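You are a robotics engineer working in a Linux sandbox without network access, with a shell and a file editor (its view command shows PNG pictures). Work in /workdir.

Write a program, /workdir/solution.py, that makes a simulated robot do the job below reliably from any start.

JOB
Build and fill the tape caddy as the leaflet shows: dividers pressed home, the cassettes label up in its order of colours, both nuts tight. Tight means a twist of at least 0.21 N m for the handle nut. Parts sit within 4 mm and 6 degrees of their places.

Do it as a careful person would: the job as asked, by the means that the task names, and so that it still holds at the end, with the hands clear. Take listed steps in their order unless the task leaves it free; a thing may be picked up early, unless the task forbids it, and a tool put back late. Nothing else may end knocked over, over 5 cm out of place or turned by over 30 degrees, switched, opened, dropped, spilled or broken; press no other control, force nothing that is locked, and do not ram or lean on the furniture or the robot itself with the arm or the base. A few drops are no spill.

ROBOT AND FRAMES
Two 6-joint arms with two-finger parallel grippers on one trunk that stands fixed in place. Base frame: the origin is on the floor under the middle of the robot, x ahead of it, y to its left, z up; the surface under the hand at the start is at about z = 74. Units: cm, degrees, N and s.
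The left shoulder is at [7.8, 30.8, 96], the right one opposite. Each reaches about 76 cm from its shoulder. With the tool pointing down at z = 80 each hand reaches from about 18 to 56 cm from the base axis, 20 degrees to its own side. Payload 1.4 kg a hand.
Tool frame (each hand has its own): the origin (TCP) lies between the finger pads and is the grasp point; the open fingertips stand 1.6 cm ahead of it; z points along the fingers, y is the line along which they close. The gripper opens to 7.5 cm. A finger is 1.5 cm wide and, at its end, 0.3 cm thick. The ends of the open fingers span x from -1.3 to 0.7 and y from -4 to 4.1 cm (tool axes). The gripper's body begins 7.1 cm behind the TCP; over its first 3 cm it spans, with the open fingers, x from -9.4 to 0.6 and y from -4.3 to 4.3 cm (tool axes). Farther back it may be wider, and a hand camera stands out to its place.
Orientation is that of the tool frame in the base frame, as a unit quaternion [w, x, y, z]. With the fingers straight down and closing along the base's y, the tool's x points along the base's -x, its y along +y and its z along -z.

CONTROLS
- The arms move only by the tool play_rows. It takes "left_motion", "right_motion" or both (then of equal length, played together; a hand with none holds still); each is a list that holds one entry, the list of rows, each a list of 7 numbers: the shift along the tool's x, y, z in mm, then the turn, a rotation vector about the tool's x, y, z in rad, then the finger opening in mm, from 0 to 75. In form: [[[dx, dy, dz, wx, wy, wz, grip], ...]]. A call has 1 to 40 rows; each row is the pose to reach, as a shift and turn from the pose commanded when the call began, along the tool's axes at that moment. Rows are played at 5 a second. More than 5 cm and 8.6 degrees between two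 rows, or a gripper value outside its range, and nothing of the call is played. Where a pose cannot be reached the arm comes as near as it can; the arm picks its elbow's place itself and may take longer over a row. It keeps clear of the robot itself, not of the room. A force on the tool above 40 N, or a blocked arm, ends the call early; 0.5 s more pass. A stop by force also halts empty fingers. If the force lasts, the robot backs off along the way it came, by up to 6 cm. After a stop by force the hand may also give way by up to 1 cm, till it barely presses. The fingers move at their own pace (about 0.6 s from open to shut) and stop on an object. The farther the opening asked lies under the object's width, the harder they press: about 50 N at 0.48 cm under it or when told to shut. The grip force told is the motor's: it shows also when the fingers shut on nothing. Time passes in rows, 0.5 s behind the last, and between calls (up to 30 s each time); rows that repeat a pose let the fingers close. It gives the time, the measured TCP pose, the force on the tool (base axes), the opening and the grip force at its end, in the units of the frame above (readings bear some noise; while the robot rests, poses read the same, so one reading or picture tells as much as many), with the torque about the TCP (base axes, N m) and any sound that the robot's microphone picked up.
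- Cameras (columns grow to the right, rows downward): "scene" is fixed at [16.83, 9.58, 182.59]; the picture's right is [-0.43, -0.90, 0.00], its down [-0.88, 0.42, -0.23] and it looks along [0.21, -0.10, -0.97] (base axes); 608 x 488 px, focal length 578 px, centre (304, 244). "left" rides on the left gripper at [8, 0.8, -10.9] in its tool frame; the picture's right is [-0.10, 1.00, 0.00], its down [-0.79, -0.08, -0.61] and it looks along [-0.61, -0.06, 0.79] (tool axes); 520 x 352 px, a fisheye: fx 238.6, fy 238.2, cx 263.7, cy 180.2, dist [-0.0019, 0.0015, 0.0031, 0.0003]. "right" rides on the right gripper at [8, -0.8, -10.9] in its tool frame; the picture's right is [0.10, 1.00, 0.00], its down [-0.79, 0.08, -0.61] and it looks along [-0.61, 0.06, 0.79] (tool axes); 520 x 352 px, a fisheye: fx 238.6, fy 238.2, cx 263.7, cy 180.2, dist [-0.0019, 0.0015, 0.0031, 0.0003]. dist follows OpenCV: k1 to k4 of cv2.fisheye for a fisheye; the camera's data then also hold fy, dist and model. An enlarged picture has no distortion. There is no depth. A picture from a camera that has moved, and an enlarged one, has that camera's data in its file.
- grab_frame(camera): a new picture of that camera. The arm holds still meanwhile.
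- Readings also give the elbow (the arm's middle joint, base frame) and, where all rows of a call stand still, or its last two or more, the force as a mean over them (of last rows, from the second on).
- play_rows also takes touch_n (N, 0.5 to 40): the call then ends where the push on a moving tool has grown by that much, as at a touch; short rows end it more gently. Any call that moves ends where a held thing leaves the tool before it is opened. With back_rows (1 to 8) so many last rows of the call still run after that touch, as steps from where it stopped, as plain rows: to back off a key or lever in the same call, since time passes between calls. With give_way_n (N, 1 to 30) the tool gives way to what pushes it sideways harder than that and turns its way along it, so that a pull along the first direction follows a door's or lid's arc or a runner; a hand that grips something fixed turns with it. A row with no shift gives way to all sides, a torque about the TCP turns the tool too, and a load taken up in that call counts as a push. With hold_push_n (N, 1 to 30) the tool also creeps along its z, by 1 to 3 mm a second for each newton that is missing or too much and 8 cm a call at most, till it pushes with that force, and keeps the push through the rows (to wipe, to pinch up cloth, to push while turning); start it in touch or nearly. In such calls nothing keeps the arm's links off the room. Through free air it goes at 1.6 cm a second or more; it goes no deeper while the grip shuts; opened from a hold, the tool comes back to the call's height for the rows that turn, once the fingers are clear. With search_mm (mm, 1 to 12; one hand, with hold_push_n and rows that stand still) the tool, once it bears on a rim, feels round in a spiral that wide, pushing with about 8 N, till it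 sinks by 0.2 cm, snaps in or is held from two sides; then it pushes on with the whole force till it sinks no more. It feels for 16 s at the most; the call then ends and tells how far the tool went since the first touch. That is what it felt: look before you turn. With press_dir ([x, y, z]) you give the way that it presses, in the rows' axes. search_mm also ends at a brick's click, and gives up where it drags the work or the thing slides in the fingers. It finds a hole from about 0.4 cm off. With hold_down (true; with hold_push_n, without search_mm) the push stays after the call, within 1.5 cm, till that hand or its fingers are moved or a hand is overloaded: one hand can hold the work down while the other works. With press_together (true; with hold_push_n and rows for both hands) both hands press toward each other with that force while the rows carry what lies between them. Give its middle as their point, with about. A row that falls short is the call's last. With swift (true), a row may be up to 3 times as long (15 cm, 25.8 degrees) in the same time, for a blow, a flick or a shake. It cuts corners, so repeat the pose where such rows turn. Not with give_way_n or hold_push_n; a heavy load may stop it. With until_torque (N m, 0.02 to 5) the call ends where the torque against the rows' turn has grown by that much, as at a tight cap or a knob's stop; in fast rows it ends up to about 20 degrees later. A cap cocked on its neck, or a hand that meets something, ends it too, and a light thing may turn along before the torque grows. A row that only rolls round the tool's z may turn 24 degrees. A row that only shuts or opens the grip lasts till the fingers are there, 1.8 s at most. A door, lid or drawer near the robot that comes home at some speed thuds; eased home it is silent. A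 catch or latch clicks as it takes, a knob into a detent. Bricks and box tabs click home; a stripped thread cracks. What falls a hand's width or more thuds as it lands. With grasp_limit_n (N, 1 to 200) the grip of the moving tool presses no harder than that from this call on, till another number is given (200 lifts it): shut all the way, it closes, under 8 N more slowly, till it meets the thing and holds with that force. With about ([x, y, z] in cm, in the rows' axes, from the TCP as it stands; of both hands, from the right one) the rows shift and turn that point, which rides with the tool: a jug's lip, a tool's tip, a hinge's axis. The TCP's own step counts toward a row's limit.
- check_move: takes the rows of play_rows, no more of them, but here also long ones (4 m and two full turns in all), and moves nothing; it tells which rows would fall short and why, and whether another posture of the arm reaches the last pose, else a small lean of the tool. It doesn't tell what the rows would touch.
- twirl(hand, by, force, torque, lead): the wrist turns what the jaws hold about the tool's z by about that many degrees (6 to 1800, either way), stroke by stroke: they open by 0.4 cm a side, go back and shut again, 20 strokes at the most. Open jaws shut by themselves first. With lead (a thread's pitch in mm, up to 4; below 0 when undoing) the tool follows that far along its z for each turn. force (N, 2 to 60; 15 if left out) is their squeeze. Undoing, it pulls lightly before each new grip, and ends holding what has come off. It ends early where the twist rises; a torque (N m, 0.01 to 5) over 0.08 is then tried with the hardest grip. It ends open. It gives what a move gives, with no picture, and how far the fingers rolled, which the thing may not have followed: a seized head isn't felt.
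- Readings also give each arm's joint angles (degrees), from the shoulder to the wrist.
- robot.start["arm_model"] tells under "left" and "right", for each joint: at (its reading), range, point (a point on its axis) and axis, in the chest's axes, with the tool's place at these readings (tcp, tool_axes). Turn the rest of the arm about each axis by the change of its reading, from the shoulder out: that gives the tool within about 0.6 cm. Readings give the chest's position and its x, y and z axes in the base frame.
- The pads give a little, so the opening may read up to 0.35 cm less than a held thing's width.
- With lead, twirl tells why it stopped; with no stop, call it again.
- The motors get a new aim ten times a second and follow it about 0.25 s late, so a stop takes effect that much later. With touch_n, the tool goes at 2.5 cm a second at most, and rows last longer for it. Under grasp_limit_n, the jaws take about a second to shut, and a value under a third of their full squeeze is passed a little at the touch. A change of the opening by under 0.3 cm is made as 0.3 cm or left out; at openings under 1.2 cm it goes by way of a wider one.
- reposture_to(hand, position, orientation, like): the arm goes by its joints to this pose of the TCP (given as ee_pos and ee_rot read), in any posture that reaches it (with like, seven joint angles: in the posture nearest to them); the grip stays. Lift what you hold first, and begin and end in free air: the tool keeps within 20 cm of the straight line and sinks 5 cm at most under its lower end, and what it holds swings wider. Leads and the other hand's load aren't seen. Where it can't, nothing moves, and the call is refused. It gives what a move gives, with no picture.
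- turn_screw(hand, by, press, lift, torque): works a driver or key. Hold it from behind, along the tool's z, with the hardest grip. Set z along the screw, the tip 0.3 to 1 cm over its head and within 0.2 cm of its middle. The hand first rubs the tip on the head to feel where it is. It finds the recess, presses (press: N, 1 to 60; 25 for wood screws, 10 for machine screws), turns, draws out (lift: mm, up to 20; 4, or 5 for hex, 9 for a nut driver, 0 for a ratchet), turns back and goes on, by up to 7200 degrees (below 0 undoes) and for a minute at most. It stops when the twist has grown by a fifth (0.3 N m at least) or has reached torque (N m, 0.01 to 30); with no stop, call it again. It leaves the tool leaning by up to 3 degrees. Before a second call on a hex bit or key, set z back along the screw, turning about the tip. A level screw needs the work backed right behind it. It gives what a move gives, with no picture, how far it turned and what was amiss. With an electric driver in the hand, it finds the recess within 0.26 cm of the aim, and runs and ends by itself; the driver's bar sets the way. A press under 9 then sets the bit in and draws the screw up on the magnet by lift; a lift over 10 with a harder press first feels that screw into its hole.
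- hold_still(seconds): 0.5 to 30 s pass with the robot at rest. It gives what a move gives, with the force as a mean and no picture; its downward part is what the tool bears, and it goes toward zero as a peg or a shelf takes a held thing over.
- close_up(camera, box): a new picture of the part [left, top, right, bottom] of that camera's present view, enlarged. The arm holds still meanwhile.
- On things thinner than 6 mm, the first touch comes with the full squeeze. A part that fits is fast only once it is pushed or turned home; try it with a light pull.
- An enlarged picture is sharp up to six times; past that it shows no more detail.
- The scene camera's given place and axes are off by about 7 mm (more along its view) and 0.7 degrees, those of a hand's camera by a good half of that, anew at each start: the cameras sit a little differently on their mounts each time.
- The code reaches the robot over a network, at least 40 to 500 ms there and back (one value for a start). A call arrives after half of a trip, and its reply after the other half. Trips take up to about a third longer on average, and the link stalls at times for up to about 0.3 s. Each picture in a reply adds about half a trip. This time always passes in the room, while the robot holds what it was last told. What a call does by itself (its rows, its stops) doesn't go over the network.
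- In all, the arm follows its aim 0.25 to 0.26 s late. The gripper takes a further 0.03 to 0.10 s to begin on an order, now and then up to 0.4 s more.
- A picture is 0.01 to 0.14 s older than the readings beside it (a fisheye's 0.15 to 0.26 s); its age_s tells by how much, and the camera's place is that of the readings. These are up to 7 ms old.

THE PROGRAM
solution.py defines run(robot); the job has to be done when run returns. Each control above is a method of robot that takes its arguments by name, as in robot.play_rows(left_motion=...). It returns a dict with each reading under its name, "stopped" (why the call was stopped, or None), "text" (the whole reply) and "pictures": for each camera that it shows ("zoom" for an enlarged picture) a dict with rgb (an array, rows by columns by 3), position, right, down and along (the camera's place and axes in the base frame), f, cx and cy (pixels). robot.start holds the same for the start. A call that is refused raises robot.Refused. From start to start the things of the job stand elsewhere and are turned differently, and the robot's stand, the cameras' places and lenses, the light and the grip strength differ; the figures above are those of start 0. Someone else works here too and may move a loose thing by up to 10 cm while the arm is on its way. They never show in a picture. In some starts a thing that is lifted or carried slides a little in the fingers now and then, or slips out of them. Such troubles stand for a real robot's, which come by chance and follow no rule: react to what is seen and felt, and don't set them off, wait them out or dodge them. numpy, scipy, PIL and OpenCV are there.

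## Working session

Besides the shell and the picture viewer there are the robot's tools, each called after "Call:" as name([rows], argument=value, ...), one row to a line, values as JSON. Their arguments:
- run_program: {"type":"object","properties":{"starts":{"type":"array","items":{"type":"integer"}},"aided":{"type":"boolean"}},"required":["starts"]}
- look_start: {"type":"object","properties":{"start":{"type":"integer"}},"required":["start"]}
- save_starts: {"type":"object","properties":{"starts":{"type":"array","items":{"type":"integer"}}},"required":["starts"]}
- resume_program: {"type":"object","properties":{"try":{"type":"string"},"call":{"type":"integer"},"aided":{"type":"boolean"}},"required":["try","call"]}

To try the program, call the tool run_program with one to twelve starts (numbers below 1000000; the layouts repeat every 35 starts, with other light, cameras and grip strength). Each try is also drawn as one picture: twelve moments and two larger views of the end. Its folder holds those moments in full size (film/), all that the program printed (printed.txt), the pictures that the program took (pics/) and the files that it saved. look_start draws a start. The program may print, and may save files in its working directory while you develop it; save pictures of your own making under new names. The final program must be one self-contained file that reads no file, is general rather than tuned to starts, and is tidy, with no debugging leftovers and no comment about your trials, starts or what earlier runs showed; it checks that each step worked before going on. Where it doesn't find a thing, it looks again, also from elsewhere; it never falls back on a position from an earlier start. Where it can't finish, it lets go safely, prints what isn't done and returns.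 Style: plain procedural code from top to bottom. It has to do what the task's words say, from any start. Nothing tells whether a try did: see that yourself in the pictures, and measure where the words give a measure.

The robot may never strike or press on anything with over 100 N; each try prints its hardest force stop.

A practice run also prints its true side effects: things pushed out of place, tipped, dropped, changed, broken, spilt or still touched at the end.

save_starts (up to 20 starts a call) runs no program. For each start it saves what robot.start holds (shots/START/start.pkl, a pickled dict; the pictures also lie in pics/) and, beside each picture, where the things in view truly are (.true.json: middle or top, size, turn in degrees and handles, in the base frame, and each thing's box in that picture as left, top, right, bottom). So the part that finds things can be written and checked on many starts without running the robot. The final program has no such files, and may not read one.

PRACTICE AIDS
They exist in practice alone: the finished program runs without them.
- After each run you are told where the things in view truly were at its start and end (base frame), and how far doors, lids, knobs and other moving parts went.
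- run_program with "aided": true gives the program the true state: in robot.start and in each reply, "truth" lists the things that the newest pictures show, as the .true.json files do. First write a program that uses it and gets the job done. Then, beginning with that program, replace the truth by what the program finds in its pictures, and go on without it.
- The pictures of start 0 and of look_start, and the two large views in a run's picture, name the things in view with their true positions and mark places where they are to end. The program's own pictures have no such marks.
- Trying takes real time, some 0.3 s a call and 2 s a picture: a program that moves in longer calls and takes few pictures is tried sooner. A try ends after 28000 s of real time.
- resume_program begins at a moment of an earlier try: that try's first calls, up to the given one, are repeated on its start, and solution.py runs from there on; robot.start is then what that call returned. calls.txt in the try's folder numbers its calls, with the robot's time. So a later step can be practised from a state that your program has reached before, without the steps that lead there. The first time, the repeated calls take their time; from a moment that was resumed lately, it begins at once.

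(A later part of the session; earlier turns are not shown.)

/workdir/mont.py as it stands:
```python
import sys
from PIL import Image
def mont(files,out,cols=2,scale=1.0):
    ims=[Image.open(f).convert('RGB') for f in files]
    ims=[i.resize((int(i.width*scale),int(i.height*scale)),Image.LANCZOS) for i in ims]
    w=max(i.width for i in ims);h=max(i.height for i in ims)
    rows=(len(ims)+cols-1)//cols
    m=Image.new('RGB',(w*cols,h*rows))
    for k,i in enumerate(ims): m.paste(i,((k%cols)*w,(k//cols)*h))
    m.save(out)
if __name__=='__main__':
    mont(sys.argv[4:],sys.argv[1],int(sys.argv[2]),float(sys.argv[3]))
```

```bash
cd /workdir && python mont.py v/e300.png 4 0.75 $(ls runs/057_start300/pics/*.png | awk -F/ '{split($NF,a,"_"); print a[1], $0}' | sort -n | tail -8 | cut -d' ' -f2); cat src/look.py
```

```text
# ---------------------------------------------------------------- looking

def log(*words):
    pass


def keep(*words):
    pass


def dump(*words):
    pass


def checkpoint(*words):
    pass


def adopt(pic, camera):
    """Tie a new picture to the filter; a hand camera's place tells that arm's joint readings."""
    if camera in HANDS:
        note_joints(camera, inverse(camera, camera_pose(pic) @ inv(ARM[camera]["mount"]))[0])
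    return dict(pic, camera=camera)


def surroundings(pic, without=()):
    """All known solids near a picture's field of view, in the camera's frame."""
    view = inv(where(pic["camera"] + " camera"))
    pic["up"] = view[:3, 2]
    solids = [pair for hand in HANDS for pair in arm_solids(hand, hand != pic["camera"])]
    for name, thing in THING.items():
        if name not in without:
            solids += spread_out(thing["shape"], where(name))
    h, w = pic["rgb"].shape[:2]
    corners = rays(pic, np.array([[0, 0], [w, 0], [0, h], [w, h]], float))
    axis = unit(corners.mean(0))
    opening = np.arccos((corners @ axis).min())
    near = []
    for T, s in solids:
        T = view @ T
        dist = np.linalg.norm(T[:3, 3])
        if dist < s["reach"] or np.arccos(T[:3, 3] @ axis / dist) < opening + np.arcsin(s["reach"] / dist) + 0.1:
            near.append((T, s))
    return near


def picture_noise(name, T):
    """What one picture cannot tell about a thing's pose: mostly its distance, and more so for a small thing."""
    size = 2 * THING[name]["shape"][0]["reach"]
    sight = inv(T)[:3, 3]
    cov = variances(0.008, 0.03 + 1.2 / size)
    cov[:3, :3] += np.outer(sight, sight) * (0.015 / size) ** 2
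    return cov


def riders(name):
    return [n for n in THING if PARENT[n] == name]


def fit_thing(pic, name, extra=None):
    """Match a thing in a picture near where the filter expects it, without yet believing the result.
    With extra uncertainty, what rides on the thing is matched along with it."""
    T0, H, cov = relative(pic["camera"] + " camera", name)
    cov, family = cov + picture_noise(name, T0), [] if extra is None else riders(name)
    before, others = cov if extra is None else cov + extra, surroundings(pic, [name] + family)
    shape = THING[name]["shape"] + [dict(s, T=T) for n in family for T, s in spread_out(THING[n]["shape"], VALUE[n])]
    T, after, share, count = match(pic, T0, before, lambda T, step: edge_samples(pic, T, shape, others, step))
    change = offset(T0, T)
    return dict(H=H, before=before, after=after, change=change, share=share, count=count, extra=extra,
                surprise=change @ np.linalg.solve(cov, change))


def believe(fit):
    update_filter(fit["H"], fit["before"], fit["change"], fit["after"])


def corners_of(name):
    thing = THING[name]
    signs = np.array(np.meshgrid([-1, 1], [-1, 1], [-1, 1])).reshape(3, -1).T
    return apply(where(name), np.vstack([apply(T, signs * half) for T, half in thing["blocks"]]))


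def snapshot(camera, points=None, border=8):
    """A new picture: the camera's whole view, or an enlarged one of the part that holds the points."""
    robot = LINK["robot"]
    if points is not None:
        lens = ARM[camera]["lens"] if camera in HANDS else ROOM["lens"]
        h, w = lens["rgb"].shape[:2]
        P = apply(inv(where(camera + " camera")), points)
        uv = project(lens, P[P[:, 2] > 1])
        if len(uv):
            low, high = np.clip(uv.min(0) - border, 0, [w, h]), np.clip(uv.max(0) + border, 0, [w, h])
            middle, half = (low + high) / 2, np.maximum((high - low) / 2, w / 13)
            frame_box = np.clip(np.r_[middle - half, middle + half], 0, [w, h, w, h]).astype(int)
            if (high - low).min() > 4 and half.max() < (150 if camera in HANDS else 280):
                return adopt(robot.close_up(camera=camera, box=frame_box.tolist())["pictures"]["zoom"], camera)
    return adopt(robot.grab_frame(camera=camera)["pictures"][camera], camera)


FINGER_OUTER = [(0.6, y, z) for y, z in ((4.18, 0.6), (4.29, 0), (4.43, -0.8),
                                         (4.69, -1.6), (5.11, -2.6), (5.94, -4.6))]
FINGER_INNER = [(x, 3.75, z) for x, z in ((-4.33, -3.8), (-3.72, -3), (-3.07, -2), (-2.44, -1), (-1.85, 0))]
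FINGER_TIP = [(0.6, 3.86, 1.54), (0.6, 3.88, 1.54)]


def calibrate_mount(hand, pics):
    """Find where the camera sits from the open fingers' outline in the mean of several pictures."""
    pic = {key: pics[0][key] for key in ("f", "fy", "cx", "cy", "dist")}
    pic["rgb"] = np.mean([p["rgb"] for p in pics], 0)
    X, tangent, edge = [], [], []
    for s in (-1, 1):
        for chain in (FINGER_OUTER, FINGER_INNER, FINGER_TIP):
            for a, b in zip(np.array(chain) * [1, s, 1], np.array(chain[1:]) * [1, s, 1]):
                X += [a + (b - a) * k for k in (0.17, 0.5, 0.83)]
                tangent += [s * unit(b - a)] * 3
                edge += [len(edge)] * 3

    def sample(T, _):
        P = apply(T, X)
        along = unit(project(pic, apply(T, np.array(X) + 0.01 * np.array(tangent))) - project(pic, P))
        return dict(X=np.array(X), across=along[:, ::-1] * [1, -1], change=np.full((len(X), 3), 3 ** -0.5),
                    known=np.ones(len(X), bool), edge=np.array(edge), dist=np.linalg.norm(P, axis=1))

    T0, H, cov = relative(hand + " camera", hand)
    cov = cov + variances(0.04, 0.6)
    T, after, share, _ = match(pic, T0, cov, sample)
    log("mount", hand, share, T[:3, 3], T0[:3, 3])
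    if share > 0.6:
        update_filter(H, cov, offset(T0, T), after)
    return share > 0.6


def share_seen(hand, C, points, hidden=()):
    """The share of the points that the hand's camera would see from the pose C."""
    mount, held = VALUE[hand + " camera"], ARM[hand]["held"]
    own = spread_out(hand_shape(round(ARM[hand]["grip"] / 10 if held is None else ARM[hand]["gap"], 1)), inv(mount))
    own += spread_out(THING[held]["shape"][:1], inv(mount) @ VALUE[held]) if held else []
    solids = arm_solids(other(hand)) + [pair for name, thing in THING.items() if name not in (*hidden, held)
                                        for pair in spread_out(thing["shape"][:1], where(name))]
    P = apply(inv(C), points)
    seen = in_view(ARM[hand]["lens"], project(ARM[hand]["lens"], P), 12) & (cast(0 * UP, unit(P), own)[1] < 0)
    return np.mean(seen & (cast(C[:3, 3], unit(points - C[:3, 3]), solids)[0] > np.linalg.norm(P, axis=1) - 0.4))


def find_view(hand, points, distances, liking=None, hidden=(), slopes=(28, 85)):
    """A posture from which the hand's camera sees the points well, or None. liking(sight) adds a cost."""
    rng, n = RANDOM, 5000
    target = (points.min(0) + points.max(0)) / 2
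    az, slope = rng.uniform(0, 2 * np.pi, n), rng.uniform(*slopes, n) * DEG
    sight = -np.column_stack([np.cos(slope) * np.cos(az), np.cos(slope) * np.sin(az), np.sin(slope)])
    right = unit(np.cross(sight, rng.standard_normal((n, 3))))
    aim = Rotation.from_rotvec(np.column_stack([rng.uniform(-24, -8, n), rng.uniform(-10, 10, n), np.zeros(n)]) * DEG)
    C = pose(np.stack([right, np.cross(sight, right), sight], -1) @ aim.as_matrix(),
             target - sight * rng.uniform(*distances, (n, 1)))
    q, room = solve(hand, C @ inv(VALUE[hand + " camera"]))
    cost = travel(ARM[hand]["joints"], q) / 60 + (liking(sight) if liking else 0) + 0.1 * np.maximum(12 - room, 0)
    order = np.flatnonzero(room > 4)
    order = order[np.argsort(cost[order])][:400]
    order = order[posture_gap(hand, q[order], obstacles()) > 2.5] if len(order) else order
    best = (np.inf, None)
    for k in order[:50]:
        if cost[k] > best[0]:
            break
        seen = share_seen(hand, C[k], points, hidden)
        if cost[k] + 6 * (1 - seen) < best[0] and seen > 0.3:
            best = (cost[k] + 6 * (1 - seen), q[k])
    return best[1]


def take_view(hand, points, distances, **options):
    """Bring a hand's camera to where it sees the points; the other arm makes way if need be. Tells whether it did."""
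    for retry in (False, True):
        if not retry or park(other(hand)):
            q = find_view(hand, points, distances, **options)
            if q is not None and reach(hand, q):
                return True
    return False


# Where on an end face its mark lies, and two places beside the mark.
MARKED = dict(divider=(DOWEL, 1.0, 2.55), upright=(DOWEL, 1.0, 2.55), cassette=(2.7, 3.9, 4.7))


def read_ends(pic, name):
    """Find which face of a divider or an upright has the dowel holes, and make that its bottom, or which face of
    a cassette has the label, and make that its top. A clearer view overrules an earlier one."""
    kind = THING[name]["kind"]
    if kind not in MARKED or PARENT[name] == "base":
        return
    T, solids, labelled = relative(pic["camera"] + " camera", name)[0], surroundings(pic, [name]), kind == "cassette"
    for side in (-1, 1):
        P = apply(T, [[(dx, s * y + dy, side * SIZE[kind][2] / 2) for dx in (-0.1, 0, 0.1) for dy in (-0.1, 0, 0.1)]
                      for y in MARKED[kind] for s in (-1, 1)])
        dist, uv = np.linalg.norm(P, axis=-1), project(pic, P)
        facing = -side * unit(P[0, 4]) @ T[:3, 2]
        seen = in_view(pic, uv[:, 4], 4) & (cast(0 * UP, unit(P[:, 4]), solids)[0] > dist[:, 4] - 0.3)
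        if facing < 0.5 or facing * pic["f"] / dist.mean() < 10:
            continue
        rgb = pick_pixels(smooth(pic, 0.8), uv).mean(1)
        light = 1 / (rgb.min(1) + 10) if labelled else rgb.sum(1)
        ratios = [2 * light[k] / (light[k + 2] + light[k + 4]) for k in (0, 1) if seen[k::2].all()]
        marked = bool(ratios) and max(ratios) < 0.75
        plain = bool(ratios) and min(ratios) > 0.92
        if plain and labelled:
            plain = likeness(pick_pixels(tones(pic), uv[seen]), name).mean() > 0.3
        clarity = facing * len(ratios) * (1.5 if marked else plain)
        log("holes", name, side, facing, np.array(ratios), marked, plain, THING[name].get("oriented"))
        if clarity > THING[name].get("oriented", 0.7):
            if marked == ((side > 0) != labelled):
                log("FLIP", name)
                turn_block(name, FLIP)
            THING[name]["oriented"] = min(clarity, 1.4)
            return


def read_nut(pic, name):
    """Turn a nut's pose over if the picture shows its collar on the other side."""
    plain = fit_thing(pic, name)
    if PARENT[name] != "base" and plain["share"] < 0.75 and plain["count"] > 35:
        shares = []
        for _ in range(2):
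            shares.append(fit_thing(pic, name, slack(name, 0.4, 4))["share"])
            turn_block(name, FLIP)
        log("nut sides", name, np.array(shares))
        if shares[1] > max(shares[0] + 0.15, 0.65):
            log("FLIP", name)
            turn_block(name, FLIP)


def slack(name, cm, degrees):
    """The covariance, in its own axes, with which a thing may have slid in the fingers or on the table."""
    if PARENT[name] not in HANDS:
        return level_cov(where(name), cm, degrees)
    A = adjoint(inv(VALUE[name]))
    return A @ variances([cm, 0.02 * cm, cm], [0.1 * degrees, degrees, 0.1 * degrees]) @ A.T


def vanished(pic, name):
    """Whether the bare table shows where a thing should be."""
    P = apply(relative(pic["camera"] + " camera", name)[0], skin(THING[name]["kind"])[0])
    P = P + 0.25 * (P.mean(0) - P)
    uv, depth = project(pic, P), cast(0 * UP, unit(P), surroundings(pic, [name]))[0]
    seen = (P[:, 2] > 2) & in_view(pic, uv, 4) & (depth > np.linalg.norm(P, axis=1))
    return seen.mean() > 0.4 and np.mean(likeness(pick_pixels(tones(pic), uv[seen]), "table") > 0.5) > 0.4


def leap(A, B):
    """How far apart two poses of a held part lie, whichever way up; from 1 on it is more than a slight slide."""
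    return min(np.abs(offset(T, B) / np.repeat([0.7, 0.08], 3)).max() for T in (A, A @ FLIP))


def credible(pic, name, fit):
    """Whether a match from a wider search is to be believed. That a held part has left both its last pose and the
    one in which it was gripped takes a clear view from a hand."""
    fair, clear = fit["share"] > 0.6 and fit["count"] > 15, (fit["share"] - 0.76) * fit["count"] > 6.5
    if PARENT[name] not in HANDS:
        return fair
    slight = any(leap(T, moved(VALUE[name], fit["change"])) < 1 for T in (VALUE[name], THING[name]["gripped"]))
    return pic["camera"] in HANDS and (clear or fair and slight)


def track(pic, name):
    """Update a thing from a picture, searching wider if it isn't quite where it was expected.
    Gives True if it was found, False if it is not there and None if the picture can't tell."""
    camera, good = pic["camera"], 0.68 if name in FIXTURES else 0.78
    fit = near = fit_thing(pic, name)
    if fit["count"] < 12:
        return False if vanished(pic, name) else None
    for cm, degrees in ((0.4, 4), (1.3, 12)):
        strained = fit["surprise"] > 30 and fit["extra"] is None
        if (fit["share"] < good or strained) and PARENT[name] != "base":
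            wider = fit_thing(pic, name, slack(name, cm, degrees))
            gain = (wider["share"] - 0.3) * wider["count"] - (fit["share"] - 0.3) * fit["count"]
            if credible(pic, name, wider) and gain > (-1 if strained else 5 + 0.1 * fit["count"]):
                fit = wider
    beside_slot = PARENT[name] == "rack" and fit is not near and np.linalg.norm(fit["change"][:2]) > 1.1
    if beside_slot and camera in HANDS and VALUE[camera + " stretch"].any():
        set_block(camera + " stretch", np.zeros(6), STRETCH)  # A slot has no such play; an outstretched arm does.
        return track(pic, name)
    log("track", pic["camera"], name, "share", fit["share"], fit["count"], "surprise", fit["surprise"],
        fit["change"] * [1, 1, 1, 57, 57, 57], "" if fit["extra"] is None else "WIDE")
    jumped = fit["extra"] is not None and fit["surprise"] > 150
    plain = fit["count"] > 27 and (camera in HANDS or THING[name].get("in sight"))
    if name in FIXTURES and (jumped or plain and fit["share"] < 0.55):
        return False
    if fit["share"] < 0.5:
        return False if plain and fit["share"] < 0.4 or vanished(pic, name) else None
    if camera == "scene":
        THING[name]["in sight"] = not THING[name].get("screened")
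    if name in FIXTURES and fit["surprise"] < 20 and near["surprise"] < 30 and near["share"] > 0.5:
        fit = near
    if fit["extra"] is not None:
        loosen(name, fit["extra"])
    believe(fit)
    return True


def look(camera, names, points=None, border=10, neighbours=False, ends=False):
    """Take a picture of the things and update them, and if asked all others in it. Gives track's verdicts."""
    pic = snapshot(camera, np.vstack([corners_of(name) for name in names]) if points is None else points, border)
    dump(pic, names)
    for name in names:
        if ends and THING[name]["kind"] == "nut":
            read_nut(pic, name)
    verdicts = {name: track(pic, name) for name in names}
    view = inv(where(camera + " camera"))
    for name in [n for n in THING if neighbours and n not in names and n != "leaflet"]:
        P = apply(view, where(name)[:3, 3])
        if P[2] > 3 and np.linalg.norm(P) < 42 and in_view(pic, project(pic, P), 5):
            verdicts[name] = track(pic, name)
    for name in verdicts:
        if ends and verdicts[name]:
            read_ends(pic, name)
    keep(pic, list(verdicts))
    return verdicts
```

View /workdir/v/e300.png

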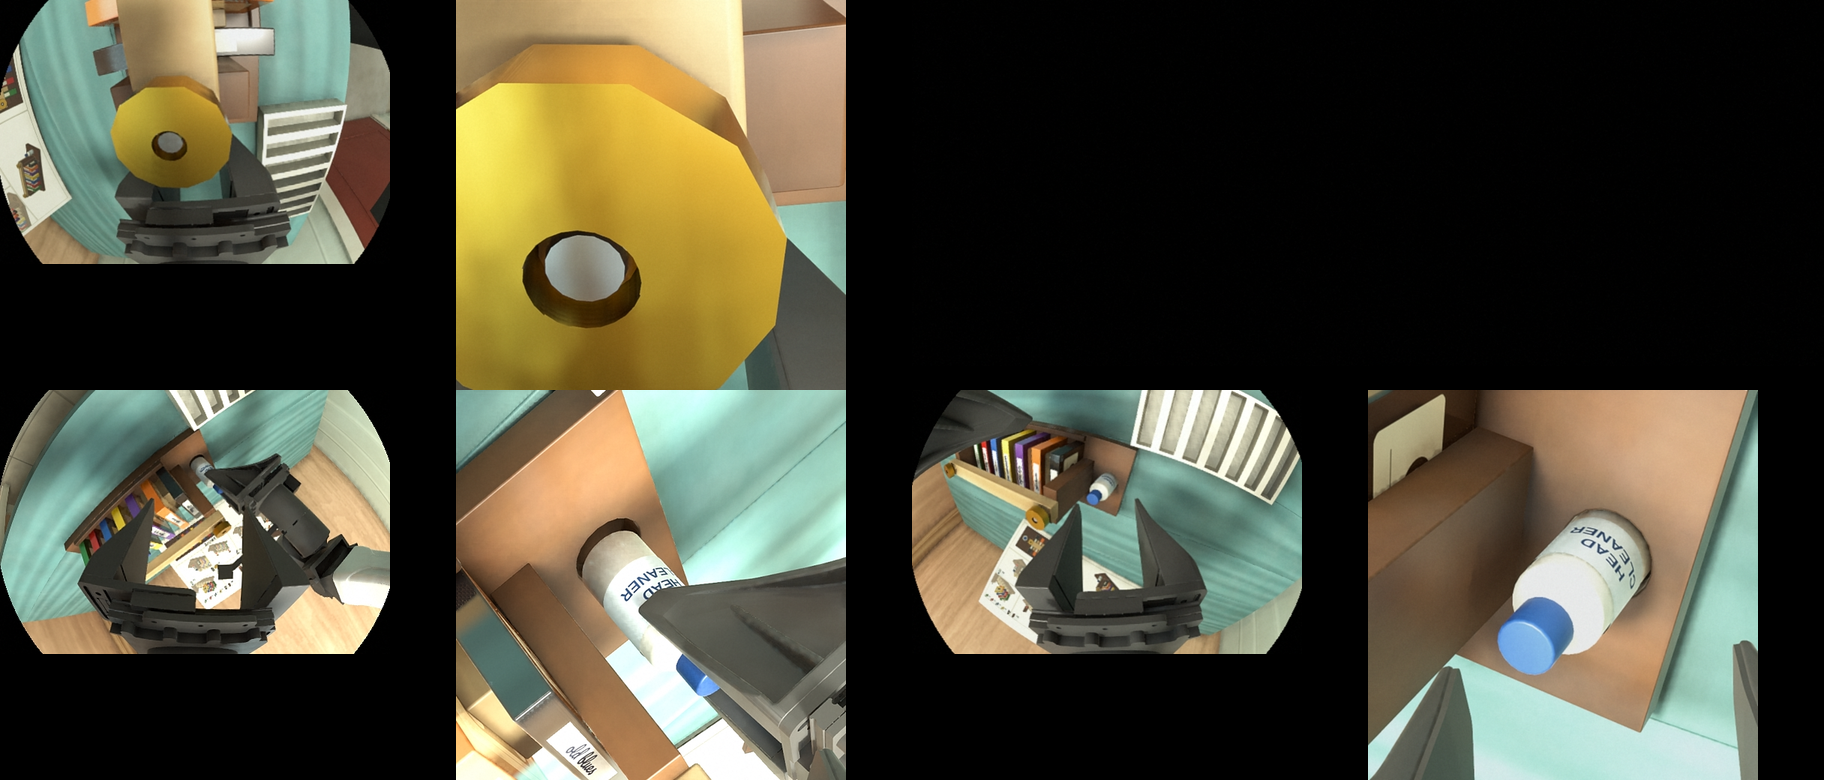

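```bash
cd /workdir && cat src/find.py; sed -n 1,200p src/state.py | grep -n -A26 "^def start_filter" | cut -d- -f2-; grep -n "RACK_SLOTS =\|^PANEL\|^COLOURS" src/*.py
```

```text
# ---------------------------------------------------------------- finding things

# Colours against the table's own: log(red / green), log(blue / green) and log(green), each with its spread.
TONE = dict(table=((0, 0, -0.15), (0.09, 0.075, 0.75)), pale=((0.45, -0.28, 0.18), (0.09, 0.13, 0.36)),
            brown=((0.53, -0.16, -0.5), (0.14, 0.13, 0.42)), shade=((0.47, -0.28, -0.75), (0.2, 0.2, 0.85)),
            brass=((0.55, -1.05, -0.1), (0.25, 0.55, 0.8)), white=((0.28, 0.0, 0.3), (0.09, 0.1, 0.55)),
            cap=((-0.1, 0.5, -0.5), (0.25, 0.22, 0.8)), green=((-0.27, -0.5, 0.0), (0.22, 0.22, 0.7)),
            red=((1.25, -0.1, -0.7), (0.4, 0.2, 0.8)), blue=((-0.1, 0.5, -0.25), (0.22, 0.2, 0.7)),
            yellow=((0.37, -1.0, 0.35), (0.12, 0.5, 0.6)), purple=((0.58, 0.58, -0.5), (0.22, 0.25, 0.7)),
            orange=((0.77, -0.68, 0.0), (0.18, 0.3, 0.6)), black=((0.28, 0.0, -0.8), (0.13, 0.13, 0.5)))
TONE.update(dict.fromkeys(("tray", "sticker", "steel"), ((0.28, 0.0, -0.2), (0.14, 0.14, 1.3))),
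            gleam=((0.35, -0.12, 0.6), (0.12, 0.25, 0.35)), bleached=((0.29, -0.19, 0.32), (0.11, 0.1, 0.22)),
            plate=((0.54, -0.18, -0.6), (0.3, 0.33, 1.0)), flank=((0.47, -0.28, -0.95), (0.3, 0.28, 0.75)))
# The colours of a thing's top and those of its sides.
LOOKS = dict(base=("brown", "shade"), divider=("pale bleached", "shade"), handle=("pale bleached", "shade"),
             upright=("brown", "shade"), nut=("brass gleam", "brass"), bottle=("cap", "white"),
             leaflet=("white", "white"), rack=(" ".join(COLOURS[:6]), "tray"))
LEVEL, ASKEW = 0.03, 6.0


def pixel_grid(pic, step):
    h, w = pic["rgb"].shape[:2]
    return np.stack(np.meshgrid(np.arange(0.0, w, step), np.arange(0.0, h, step)), -1)


def on_plane(pic, uv, z):
    """Where the rays of pixels meet the level plane at height z; far away for those that never do."""
    C = where(pic["camera"] + " camera")
    d = rays(pic, uv) @ C[:3, :3].T
    return C[:3, 3] + d * ((z - C[2, 3]) / np.minimum(d[..., 2], -1e-3))[..., None]


def tones(pic):
    """The picture's colours against the table's, which takes out the camera's brightness and colour cast."""
    if "tones" not in pic:
        rgb, P = smooth(pic, 0.8)[::4, ::4], on_plane(pic, pixel_grid(pic, 4), TABLE)
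        r, g, b = np.moveaxis(rgb, -1, 0)
        table = (np.abs(P[..., 0] - 52) < 30) & (np.abs(P[..., 1]) < 55) & (g > 1.15 * r) & (b > r) & (g > 50)
        if table.mean() > 0.12 or pic["camera"] + " tint" not in ROOM:
            ROOM[pic["camera"] + " tint"] = np.median(rgb[table], 0) if table.any() else np.array(PAINT["table"])
        L = np.log((smooth(pic, 0.8) + 6) / (ROOM[pic["camera"] + " tint"] + 6)).astype(np.float32)
        pic["tones"] = np.stack([L[..., 0] - L[..., 1], L[..., 2] - L[..., 1], L[..., 1]], -1)
    return pic["tones"]


def likeness(tone, paint):
    """From 1 for the paint's own colour down to 0."""
    centre, spread = np.array(TONE[paint], np.float32)
    miss = np.sum(((tone - centre) / spread) ** 2, -1)
    if paint == "plate":  # In any light, brown wood that faces up is rosier than all other wood.
        miss += (np.minimum(tone[..., 0] + tone[..., 1] - 0.37, 0) / 0.075) ** 2
    return 1 / (1 + miss ** 3 / 3)


def map_table(pic):
    """Widen the known outline of the table by what a picture shows of it. Tells whether it shows any."""
    bare = (likeness(tones(pic), "table") > 0.6) & (tones(pic)[..., 2] > -0.5)
    bare = cv2.morphologyEx(bare.astype(np.uint8), cv2.MORPH_OPEN, np.ones((7, 7)))[::3, ::3] > 0
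    P = on_plane(pic, pixel_grid(pic, 3)[bare], TABLE)[:, :2]
    P = P[(np.abs(P[:, 0] - 62) < 48) & (np.abs(P[:, 1]) < 80)]
    if len(P) > 100:
        outer = ConvexHull(np.vstack([P, ROOM["outline"]]))
        ROOM["outline"], ROOM["sides"] = outer.points[outer.vertices], outer.equations
    return len(P) > 100


def table_margin(P):
    """How far points lie inside the table's outline, in front of or beside the leaflet and within reach."""
    margin = -(P[..., :2] @ ROOM["sides"][:, :2].T + ROOM["sides"][:, 2]).max(-1)
    if "leaflet" in THING:
        T = where("leaflet")
        back, aside = np.moveaxis((P[..., :2] - T[:2, 3]) @ unit(T[:2, :2].T).T, -1, 0)
        away = np.min([np.linalg.norm((P - ARM[hand]["foot"])[..., :2], axis=-1) for hand in HANDS], 0)
        margin = np.min([margin, np.maximum(-7.5 - back, np.abs(aside) - 22), 80 - away], 0)
    return margin


def evidence(pic, kind, colour):
    """Three maps. For a thing's top and for its sides: up to 1 where a pixel has their colour and nothing known
    explains it, down to -1 where it shows something else that is known. The third has the distance to that.
    With the colour None, any colour will do."""
    tone, grid = tones(pic), pixel_grid(pic, 4)
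    solids = [(T, s) for T, s in surroundings(pic) if s["paint"] != "pale" or s["kind"] == "box"]
    depth, index, normal = cast(0 * UP, rays(pic, grid).reshape(-1, 3), solids)
    paints = np.array([s["paint"] if s["paint"] in TONE else "" for _, s in solids] + ["table"])[index]
    paints[np.isin(paints, ("pale", "brown")) & (normal @ pic["up"] < 0.3)] = "flank"
    paints, depth = paints.reshape(grid.shape[:2]), depth.reshape(grid.shape[:2])
    beyond = (paints == "table") & (table_margin(on_plane(pic, grid, TABLE + 1)) < -3)
    off = ~in_view(pic, grid, -2) | beyond & (kind != "leaflet")

    def enlarge(cells, grow):
        cells = cv2.dilate(cells.astype(np.float32), np.ones((grow, grow)))
        return cv2.resize(cells, tone.shape[1::-1], interpolation=cv2.INTER_NEAREST)

    def like(names):
        return np.max([likeness(tone + np.float32([0, 0, dimmed]), paint) for paint in names.split()
                       for dimmed in (0, 0.6)[:1 + (paint in COLOURS)]], 0)

    known, plate = like("table"), like("plate") * enlarge(paints == "brown", 4)
    for paint in set(paints.flat) - {"", "table", "brown"}:
        known = np.maximum(known, like(paint + " shade" * (paint == "pale")) * enlarge(paints == paint, 4))
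    known = np.maximum(known, plate)
    top, side = map(like, LOOKS.get(kind, (colour or "sticker", "sticker")))
    motley = dict(rack=0.8, cassette=0.45).get(kind, 0) * (1 - like("pale bleached brown")) if colour else 0.7
    top = np.maximum(top, motley * (1 - known))
    blank = enlarge(off | (paints == ""), 2) > 0
    maps = [np.where(blank, 0, own - known - 0.2 * (1 - own) * (1 - known))
            for own in (top, np.maximum(side * (1 - plate), 0.85 * top))] + [enlarge(np.minimum(depth, 999), 2)]
    return np.pad(np.stack(maps, -1), ((1, 1), (1, 1), (0, 0))).astype(np.float32)


@lru_cache(None)
def skin(kind):
    """Points on a thing's surface, each with its normal times the area it stands for."""
    solids = dict(bottle=part_shape("bottle")[::2], rack=part_shape("rack")[:1] + [
        box(RACK_SLOTS[3], [21.5, 10.9, 6.9], "mixed")]).get(kind, part_shape(kind, "mixed")[:1])
    points, normals = [], []
    for s in solids:
        half = s["half"]
        cell = np.sqrt(half @ np.roll(half, 1) * 8 / 150)
        for i in range(3):
            counts = np.where(np.arange(3) == i, 1, np.clip(np.round(2 * half / cell), 2, 26)).astype(int)
            P = np.stack(np.meshgrid(*[(np.arange(n) + 0.5) / n * 2 - 1 for n in counts]), -1).reshape(-1, 3)
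            for sign in (-1, 1):
                P[:, i] = sign
                Q, N = P.copy(), np.tile(sign * np.eye(3)[i] * 4 * half.prod() / half[i] / len(P), (len(P), 1))
                if s["kind"] == "cone":
                    Q[:, :2] = unit(P[:, :2]) * np.abs(P[:, :2]).max(1, keepdims=True)
                    N = 0.8 * (N if i == 2 else Q * [1, 1, 0] * np.linalg.norm(N[0]))
                points.append(apply(s["T"], Q * half))
                normals.append(N)
    return np.vstack(points), np.vstack(normals)


def stances(kind):
    """The ways a thing may be found resting on the table, one for each that looks different."""
    if kind == "base":
        return [shift(TABLE * UP)]
    if kind == "leaflet":
        return [pose(rot([0, 30 * DEG, 0]), (TABLE + 13.15) * UP)]
    turns = dict(divider=[(0, 90, 0), (0, 0, 0), (90, 0, 0)], upright=[(0, 0, 0), (0, 90, 0), (90, 0, 0)],
                 cassette=[(0, 90, 0), (0, 0, 0), (90, 0, 0)], handle=[(0, 0, 0), (90, 0, 0)],
                 bottle=[(0, 0, 0), (90, 0, 0)], nut=[(0, 0, 0), (90, 0, 0)]).get(kind, [(0, 0, 0)])
    turns = [rot(np.radians(turn)) for turn in turns]
    return [pose(R, UP * (TABLE + np.abs(R[2]) @ SIZE[kind] / 2)) for R in turns]


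def explained(pic, maps, kind, T):
    """For poses of a thing: the area of the picture that it would explain there, and all that it covers."""
    (points, normals), C = skin(kind), where(pic["camera"] + " camera")
    _, y, z = np.abs(points).T
    top = dict(bottle=points[:, 2] > 2.3, cassette=(y > 4.5) | (z > 2.6) & ((z < 3.4) | (y > 3.2))).get(
        kind, T[:, 2, :3] @ unit(normals).T > 0.45)
    nearness, T = (C[2, 3] - TABLE) / np.maximum(C[2, 3] - T[:, 2:3, 3], 5), inv(C) @ T
    turn = np.swapaxes(T[:, :3, :3], 1, 2)
    P = points @ turn + T[:, None, :3, 3]
    dist, values = np.linalg.norm(P, axis=-1), pick_pixels(maps, project(pic, P) + 1)
    nearness = 60 / dist if kind == "leaflet" else nearness
    area = np.maximum(-np.sum(P * (normals @ turn), -1), 0) / dist * nearness ** 2
    return np.sum(area * (dist < values[..., 2] + 0.5) * np.where(top, values[..., 0], values[..., 1]), 1), area.sum(1)


def relief(near):
    """A function that lets poses of a part come down on the known things round a point."""
    steps = np.arange(-30, 30, 0.3)
    sky = np.stack([*np.meshgrid(near[0] + steps, near[1] + steps), np.full((200, 200), TABLE + 20)], -1).reshape(-1, 3)
    solids = [pair for name, thing in THING.items() if name != "leaflet" and PARENT[name] not in HANDS
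              for pair in spread_out(thing["shape"], where(name))]
    heights = np.maximum(20 - cast(sky, np.tile(-UP, (len(sky), 1)), solids)[0], 0).reshape(200, 200)
    heights = cv2.erode(heights.astype(np.float32), np.ones((3, 3)))

    def come_down(kind, T):
        P = place_balls(T, part_balls(kind))[..., :3]
        return up((TABLE + pick_pixels(heights, (P[..., :2] - near[:2] + 30) / 0.3) - P[..., 2]).max(1)) @ T

    return come_down


def climb(pic, maps, kind, T, come_down=None):
    """Improve a guess by trial, on its level or else lying anyhow, on dowels or in a slot too.
    Gives the area explained, its share and the pose."""
    size = np.abs(skin(kind)[0]).max()
    for width in np.geomspace(1, 0.1, 20 if come_down else 10):
        d = width * RANDOM.standard_normal((70, 6)) * np.repeat([0.25 * size ** 0.8, 0.5 / size ** 0.4], 3)
        d[:, 2:5] *= bool(come_down)
        d[0] = 0
        tries = pose(Rotation.from_rotvec(d[:, 3:]).as_matrix() @ T[:3, :3], T[:3, 3] + d[:, :3])
        if come_down:
            resting = come_down(kind, tries)[:, 2, 3]
            tries[:, 2, 3] = np.clip(tries[:, 2, 3], resting - 1.5 * (kind == "cassette"), resting + 1.1)
        gain, area = explained(pic, maps, kind, tries)
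        T = tries[np.argmax(gain)]
    return gain.max(), gain.max() / area[np.argmax(gain)], T


def over_base(T):
    return "base" in THING and (np.abs((inv(where("base")) @ T)[:2, 3]) < np.array(SIZE["base"][:2]) / 2).all()


def vacant(point):
    """Whether a point lies over the table and is no known part's middle."""
    parts = [where(name)[:3, 3] for name in THING if name not in FIXTURES]
    return table_margin(point) > -0.5 and all(np.linalg.norm(middle - point) > 1.2 for middle in parts)


def seat_poses(kind):
    """The poses of a part that has fallen into a seat or a slot, or is caught on its dowels or with one end on
    its rim."""
    proud = dict(divider=(0.3, 1.1), upright=(0, 1.1)).get(kind, [0])
    poses = [where("base") @ shift([x, 0, SEAT[kind] + z]) for x in SEATS_AT[kind] for z in proud]
    for side in (-1, 0, 1) * (kind == "cassette"):
        caught = pose(rot([10.5 * side * DEG, 0, 0]), np.array([0, 1.1 * side, 1.05 * abs(side)]))
        poses += [where("rack") @ shift(slot) @ caught for slot in RACK_SLOTS]
    return np.array(poses)


def guesses(pic, kind, colour, near=None, reach=np.inf, count=4, fallen=False):
    """The poses at which a thing of this kind best explains what is unexplained in a picture, best first, each with
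    the degrees by which it may lean. A fallen thing may also lie on the base, anyhow on others or in a seat."""
    maps, found = evidence(pic, kind, colour), []
    seeds = np.argwhere(cv2.blur(maps[1:-1, 1:-1, 0], (3, 3)) > 0.55)[:, ::-1].astype(float)
    size = np.abs(skin(kind)[0]).max()
    for floor, stance in [(z, T) for z in (0, PLATE)[:1 + fallen] for T in stances(kind)] + [(None, None)] * fallen:
        if stance is None:
            top = TABLE + RANDOM.uniform(1, 10, len(seeds))
        else:
            top = stance[2, 3] if kind == "leaflet" else floor + apply(stance, skin(kind)[0])[:, 2].max()
        P = on_plane(pic, seeds, top)
        P = P[(table_margin(P) > -2) & (np.linalg.norm(P[:, :2] - (0 if near is None else near[:2]), axis=1) < reach)]
        if floor:
            P = P[(np.abs(apply(inv(where("base")), P)[:, :2]) < np.array(SIZE["base"][:2]) / 2).all(1)]
        if len(P) < 4:
            continue
        P = P[np.unique(np.round(P[:, :2] / min(size / 4, 2.0)), axis=0, return_index=True)[1]]
        P = P[RANDOM.integers(len(P), size=6000 if stance is None else min(60 * len(P), 2400))] * [1, 1, 0]
        T, come_down = shift(P) @ spin(RANDOM.uniform(-1, 1, len(P)) * (0.8 if kind == "leaflet" else np.pi)), None
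        if stance is None:
            leans = Rotation.from_rotvec(RANDOM.normal(0, 0.3, (len(P), 3)) * RANDOM.random((len(P), 1))).as_matrix()
            come_down = relief(near)
            T = come_down(kind, T @ pose(leans, 0 * UP) @ pose(np.array(stances(kind))[RANDOM.integers(
                len(stances(kind)), size=len(P)), :3, :3], 0 * UP))
        else:
            T = up(floor) @ T @ stance
        score = explained(pic, maps, kind, T)[0]
        for k in range(count + 4 * (stance is None)):
            if score.max() > 0:
                best, apart = T[np.argmax(score)], (0.15 if stance is None and k < 4 else 0.8) * size
                score[np.linalg.norm(T[:, :2, 3] - best[:2, 3], axis=1) < apart] = 0
                gain, share, best = climb(pic, maps, kind, best, come_down)
                if stance is None:
                    found.append((0.88 * gain, share, best, ASKEW))
                elif over_base(best) == bool(floor):
                    found.append((gain, share, best, ASKEW / 3 if floor else LEVEL))
    if fallen:
        seats = seat_poses(kind)
        for T, gain, area in zip(seats, *explained(pic, maps, kind, seats)):
            found.append((1.5 * gain, 4 * gain / area, T, ASKEW / 3 if pic["camera"] in HANDS else ASKEW))
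    found = [guess for guess in found if guess[1] > (0.15 if fallen else 0.3) and vacant(guess[2][:3, 3])]
    found.sort(key=lambda guess: -guess[0])
    log("guesses", kind, [(round(float(g), 1), round(float(q), 2), T[:3, 3].round(1).tolist(), lean) for g, q, T, lean in found[:4]])
    return [guess[2:] for guess in found]


def suppose(pic, name, T, lean):
    """Enter a thing at a pose that was guessed from a picture."""
    add_thing(name, T, level_cov(T, 8.0, 25, 1.0 if name == "leaflet" else lean))
    camera, size = pic["camera"] + " camera", THING[name]["shape"][0]["reach"]
    sight = unit(relative(name, camera)[0][:3, 3])
    noise = variances(0.15 + 0.05 * size, 2 + 12 / size + lean)
    noise[:3, :3] += 9.0 * np.outer(sight, sight)
    tie(name, camera, noise)


def find_in(pic, name, by_shape=False):
    """Look for a thing in a picture and check each guess in an enlarged one. Tells whether it was found."""
    kind, colour, fallen, tried = kind_of(name), None if by_shape else name, name in LAST_SEEN, []
    least = dict(base=0.6, rack=0.6, leaflet=0.74 if pic["camera"] in HANDS else 0.52, bottle=0.58).get(
        kind, 0.62 if fallen else 0.7)
    found = guesses(pic, kind, colour, LAST_SEEN[name], 24, fallen=True) if fallen else []
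    for T, lean in found + guesses(pic, kind, colour):
        if len(tried) == 4 or any(np.linalg.norm(T[:2, 3] - p) < 2.5 for p in tried):
            continue
        tried.append(T[:2, 3])
        suppose(pic, name, T, lean)
        corners, size = corners_of(name), THING.pop(name)["shape"][0]["reach"]
        close = snapshot(pic["camera"], corners, 25 if fallen else 10)
        options = guesses(close, kind, colour, T[:3, 3], size + 2, 1, fallen)[:5 if fallen else 2]
        options += [(G @ (FLIP if kind == "nut" else spin(np.pi)), lean) for G, lean in options
                    if kind == "base" or kind == "nut" and fallen]
        options += [(G @ shift([x, 0, 0]), lean) for G, lean in options if kind == "rack" for x in (-1.5, 1.5, -3, 3)]
        marks = []
        for G, lean in options:
            suppose(close, name, G, lean)
            fit = fit_thing(close, name)
            rank = 0 if kind in FIXTURES else len(marks)
            marks.append(fit["share"] * min(fit["count"] / 25, 1) - 0.01 * lean - 0.02 * rank)
        log("marks", name, np.array(marks))
        if marks and max(marks) > least:
            suppose(close, name, *options[np.argmax(marks)])
            believe(fit_thing(close, name))
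            read_ends(close, name)
            THING[name]["in sight"] = pic["camera"] == "scene"
            return True
        THING.pop(name, None)
    return False
38:def start_filter(start):
    load_arms(start)
    set_block("scene camera", camera_pose(start["pictures"]["scene"]), variances([0.6, 0.6, 1.0], 0.6))
    for hand in HANDS:
        a, tool = ARM[hand], read_pose(start, hand)
        a.update(mount=inv(tool) @ camera_pose(start["pictures"][hand]), lens=start["pictures"][hand], command=tool,
                 joints=inverse(hand, tool)[0], gap=start[hand + "_finger_gap"], grip=75.0, held=None,
                 adrift=False, leaning=False, claims=[], force=np.zeros(3), unrest=[2.0])
        set_block(hand + " foot", shift(a["foot"]), variances(0.7, [0.6, 0.9, 0.2]))
        set_block(hand + " zero", np.zeros(6), variances(np.array([0.8, 0.8, 0.8]) * DEG, 2.2))
        set_block(hand + " sag", np.array([0, 0.04, 0.02, 0.55, 0.7, 0.5]) * DEG,
                  variances(np.array([0.01, 0.05, 0.08]) * DEG, [0.3, 0.3, 0.5]))
        set_block(hand + " play", np.zeros(6), np.diag(PLAY ** 2))
        set_block(hand + " stretch", np.zeros(6), STRETCH)
        set_block(hand + " camera", a["mount"], variances(0.3, 0.35), hand)


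def stretch(hand, q):
    """How near the elbow is to straight, from 0 to 1. The error of the arm's readings changes with this."""
    return np.maximum(1 - (q[..., 2] - ARM[hand]["bend"]) / (48 * DEG), 0) ** 1.5


def note_joints(hand, q):
    """Take in new joint readings. What was known of a joint's play fades as the joint moves."""
    keep = np.exp(-np.abs(q - ARM[hand]["joints"]) / (3 * DEG))
    own, P = BLOCK[hand + " play"], FILTER["cov"]
    P[own, :] *= keep[:, None]
src/parts.py:7:COLOURS = ("green", "red", "blue", "yellow", "purple", "orange", "black")
src/parts.py:12:RACK_SLOTS = [np.array([3.3 * (k - 3), 0, 2.85]) for k in range(7)]
src/parts.py:13:PANEL = np.array([-0.11, -10.0, -10.3])
```

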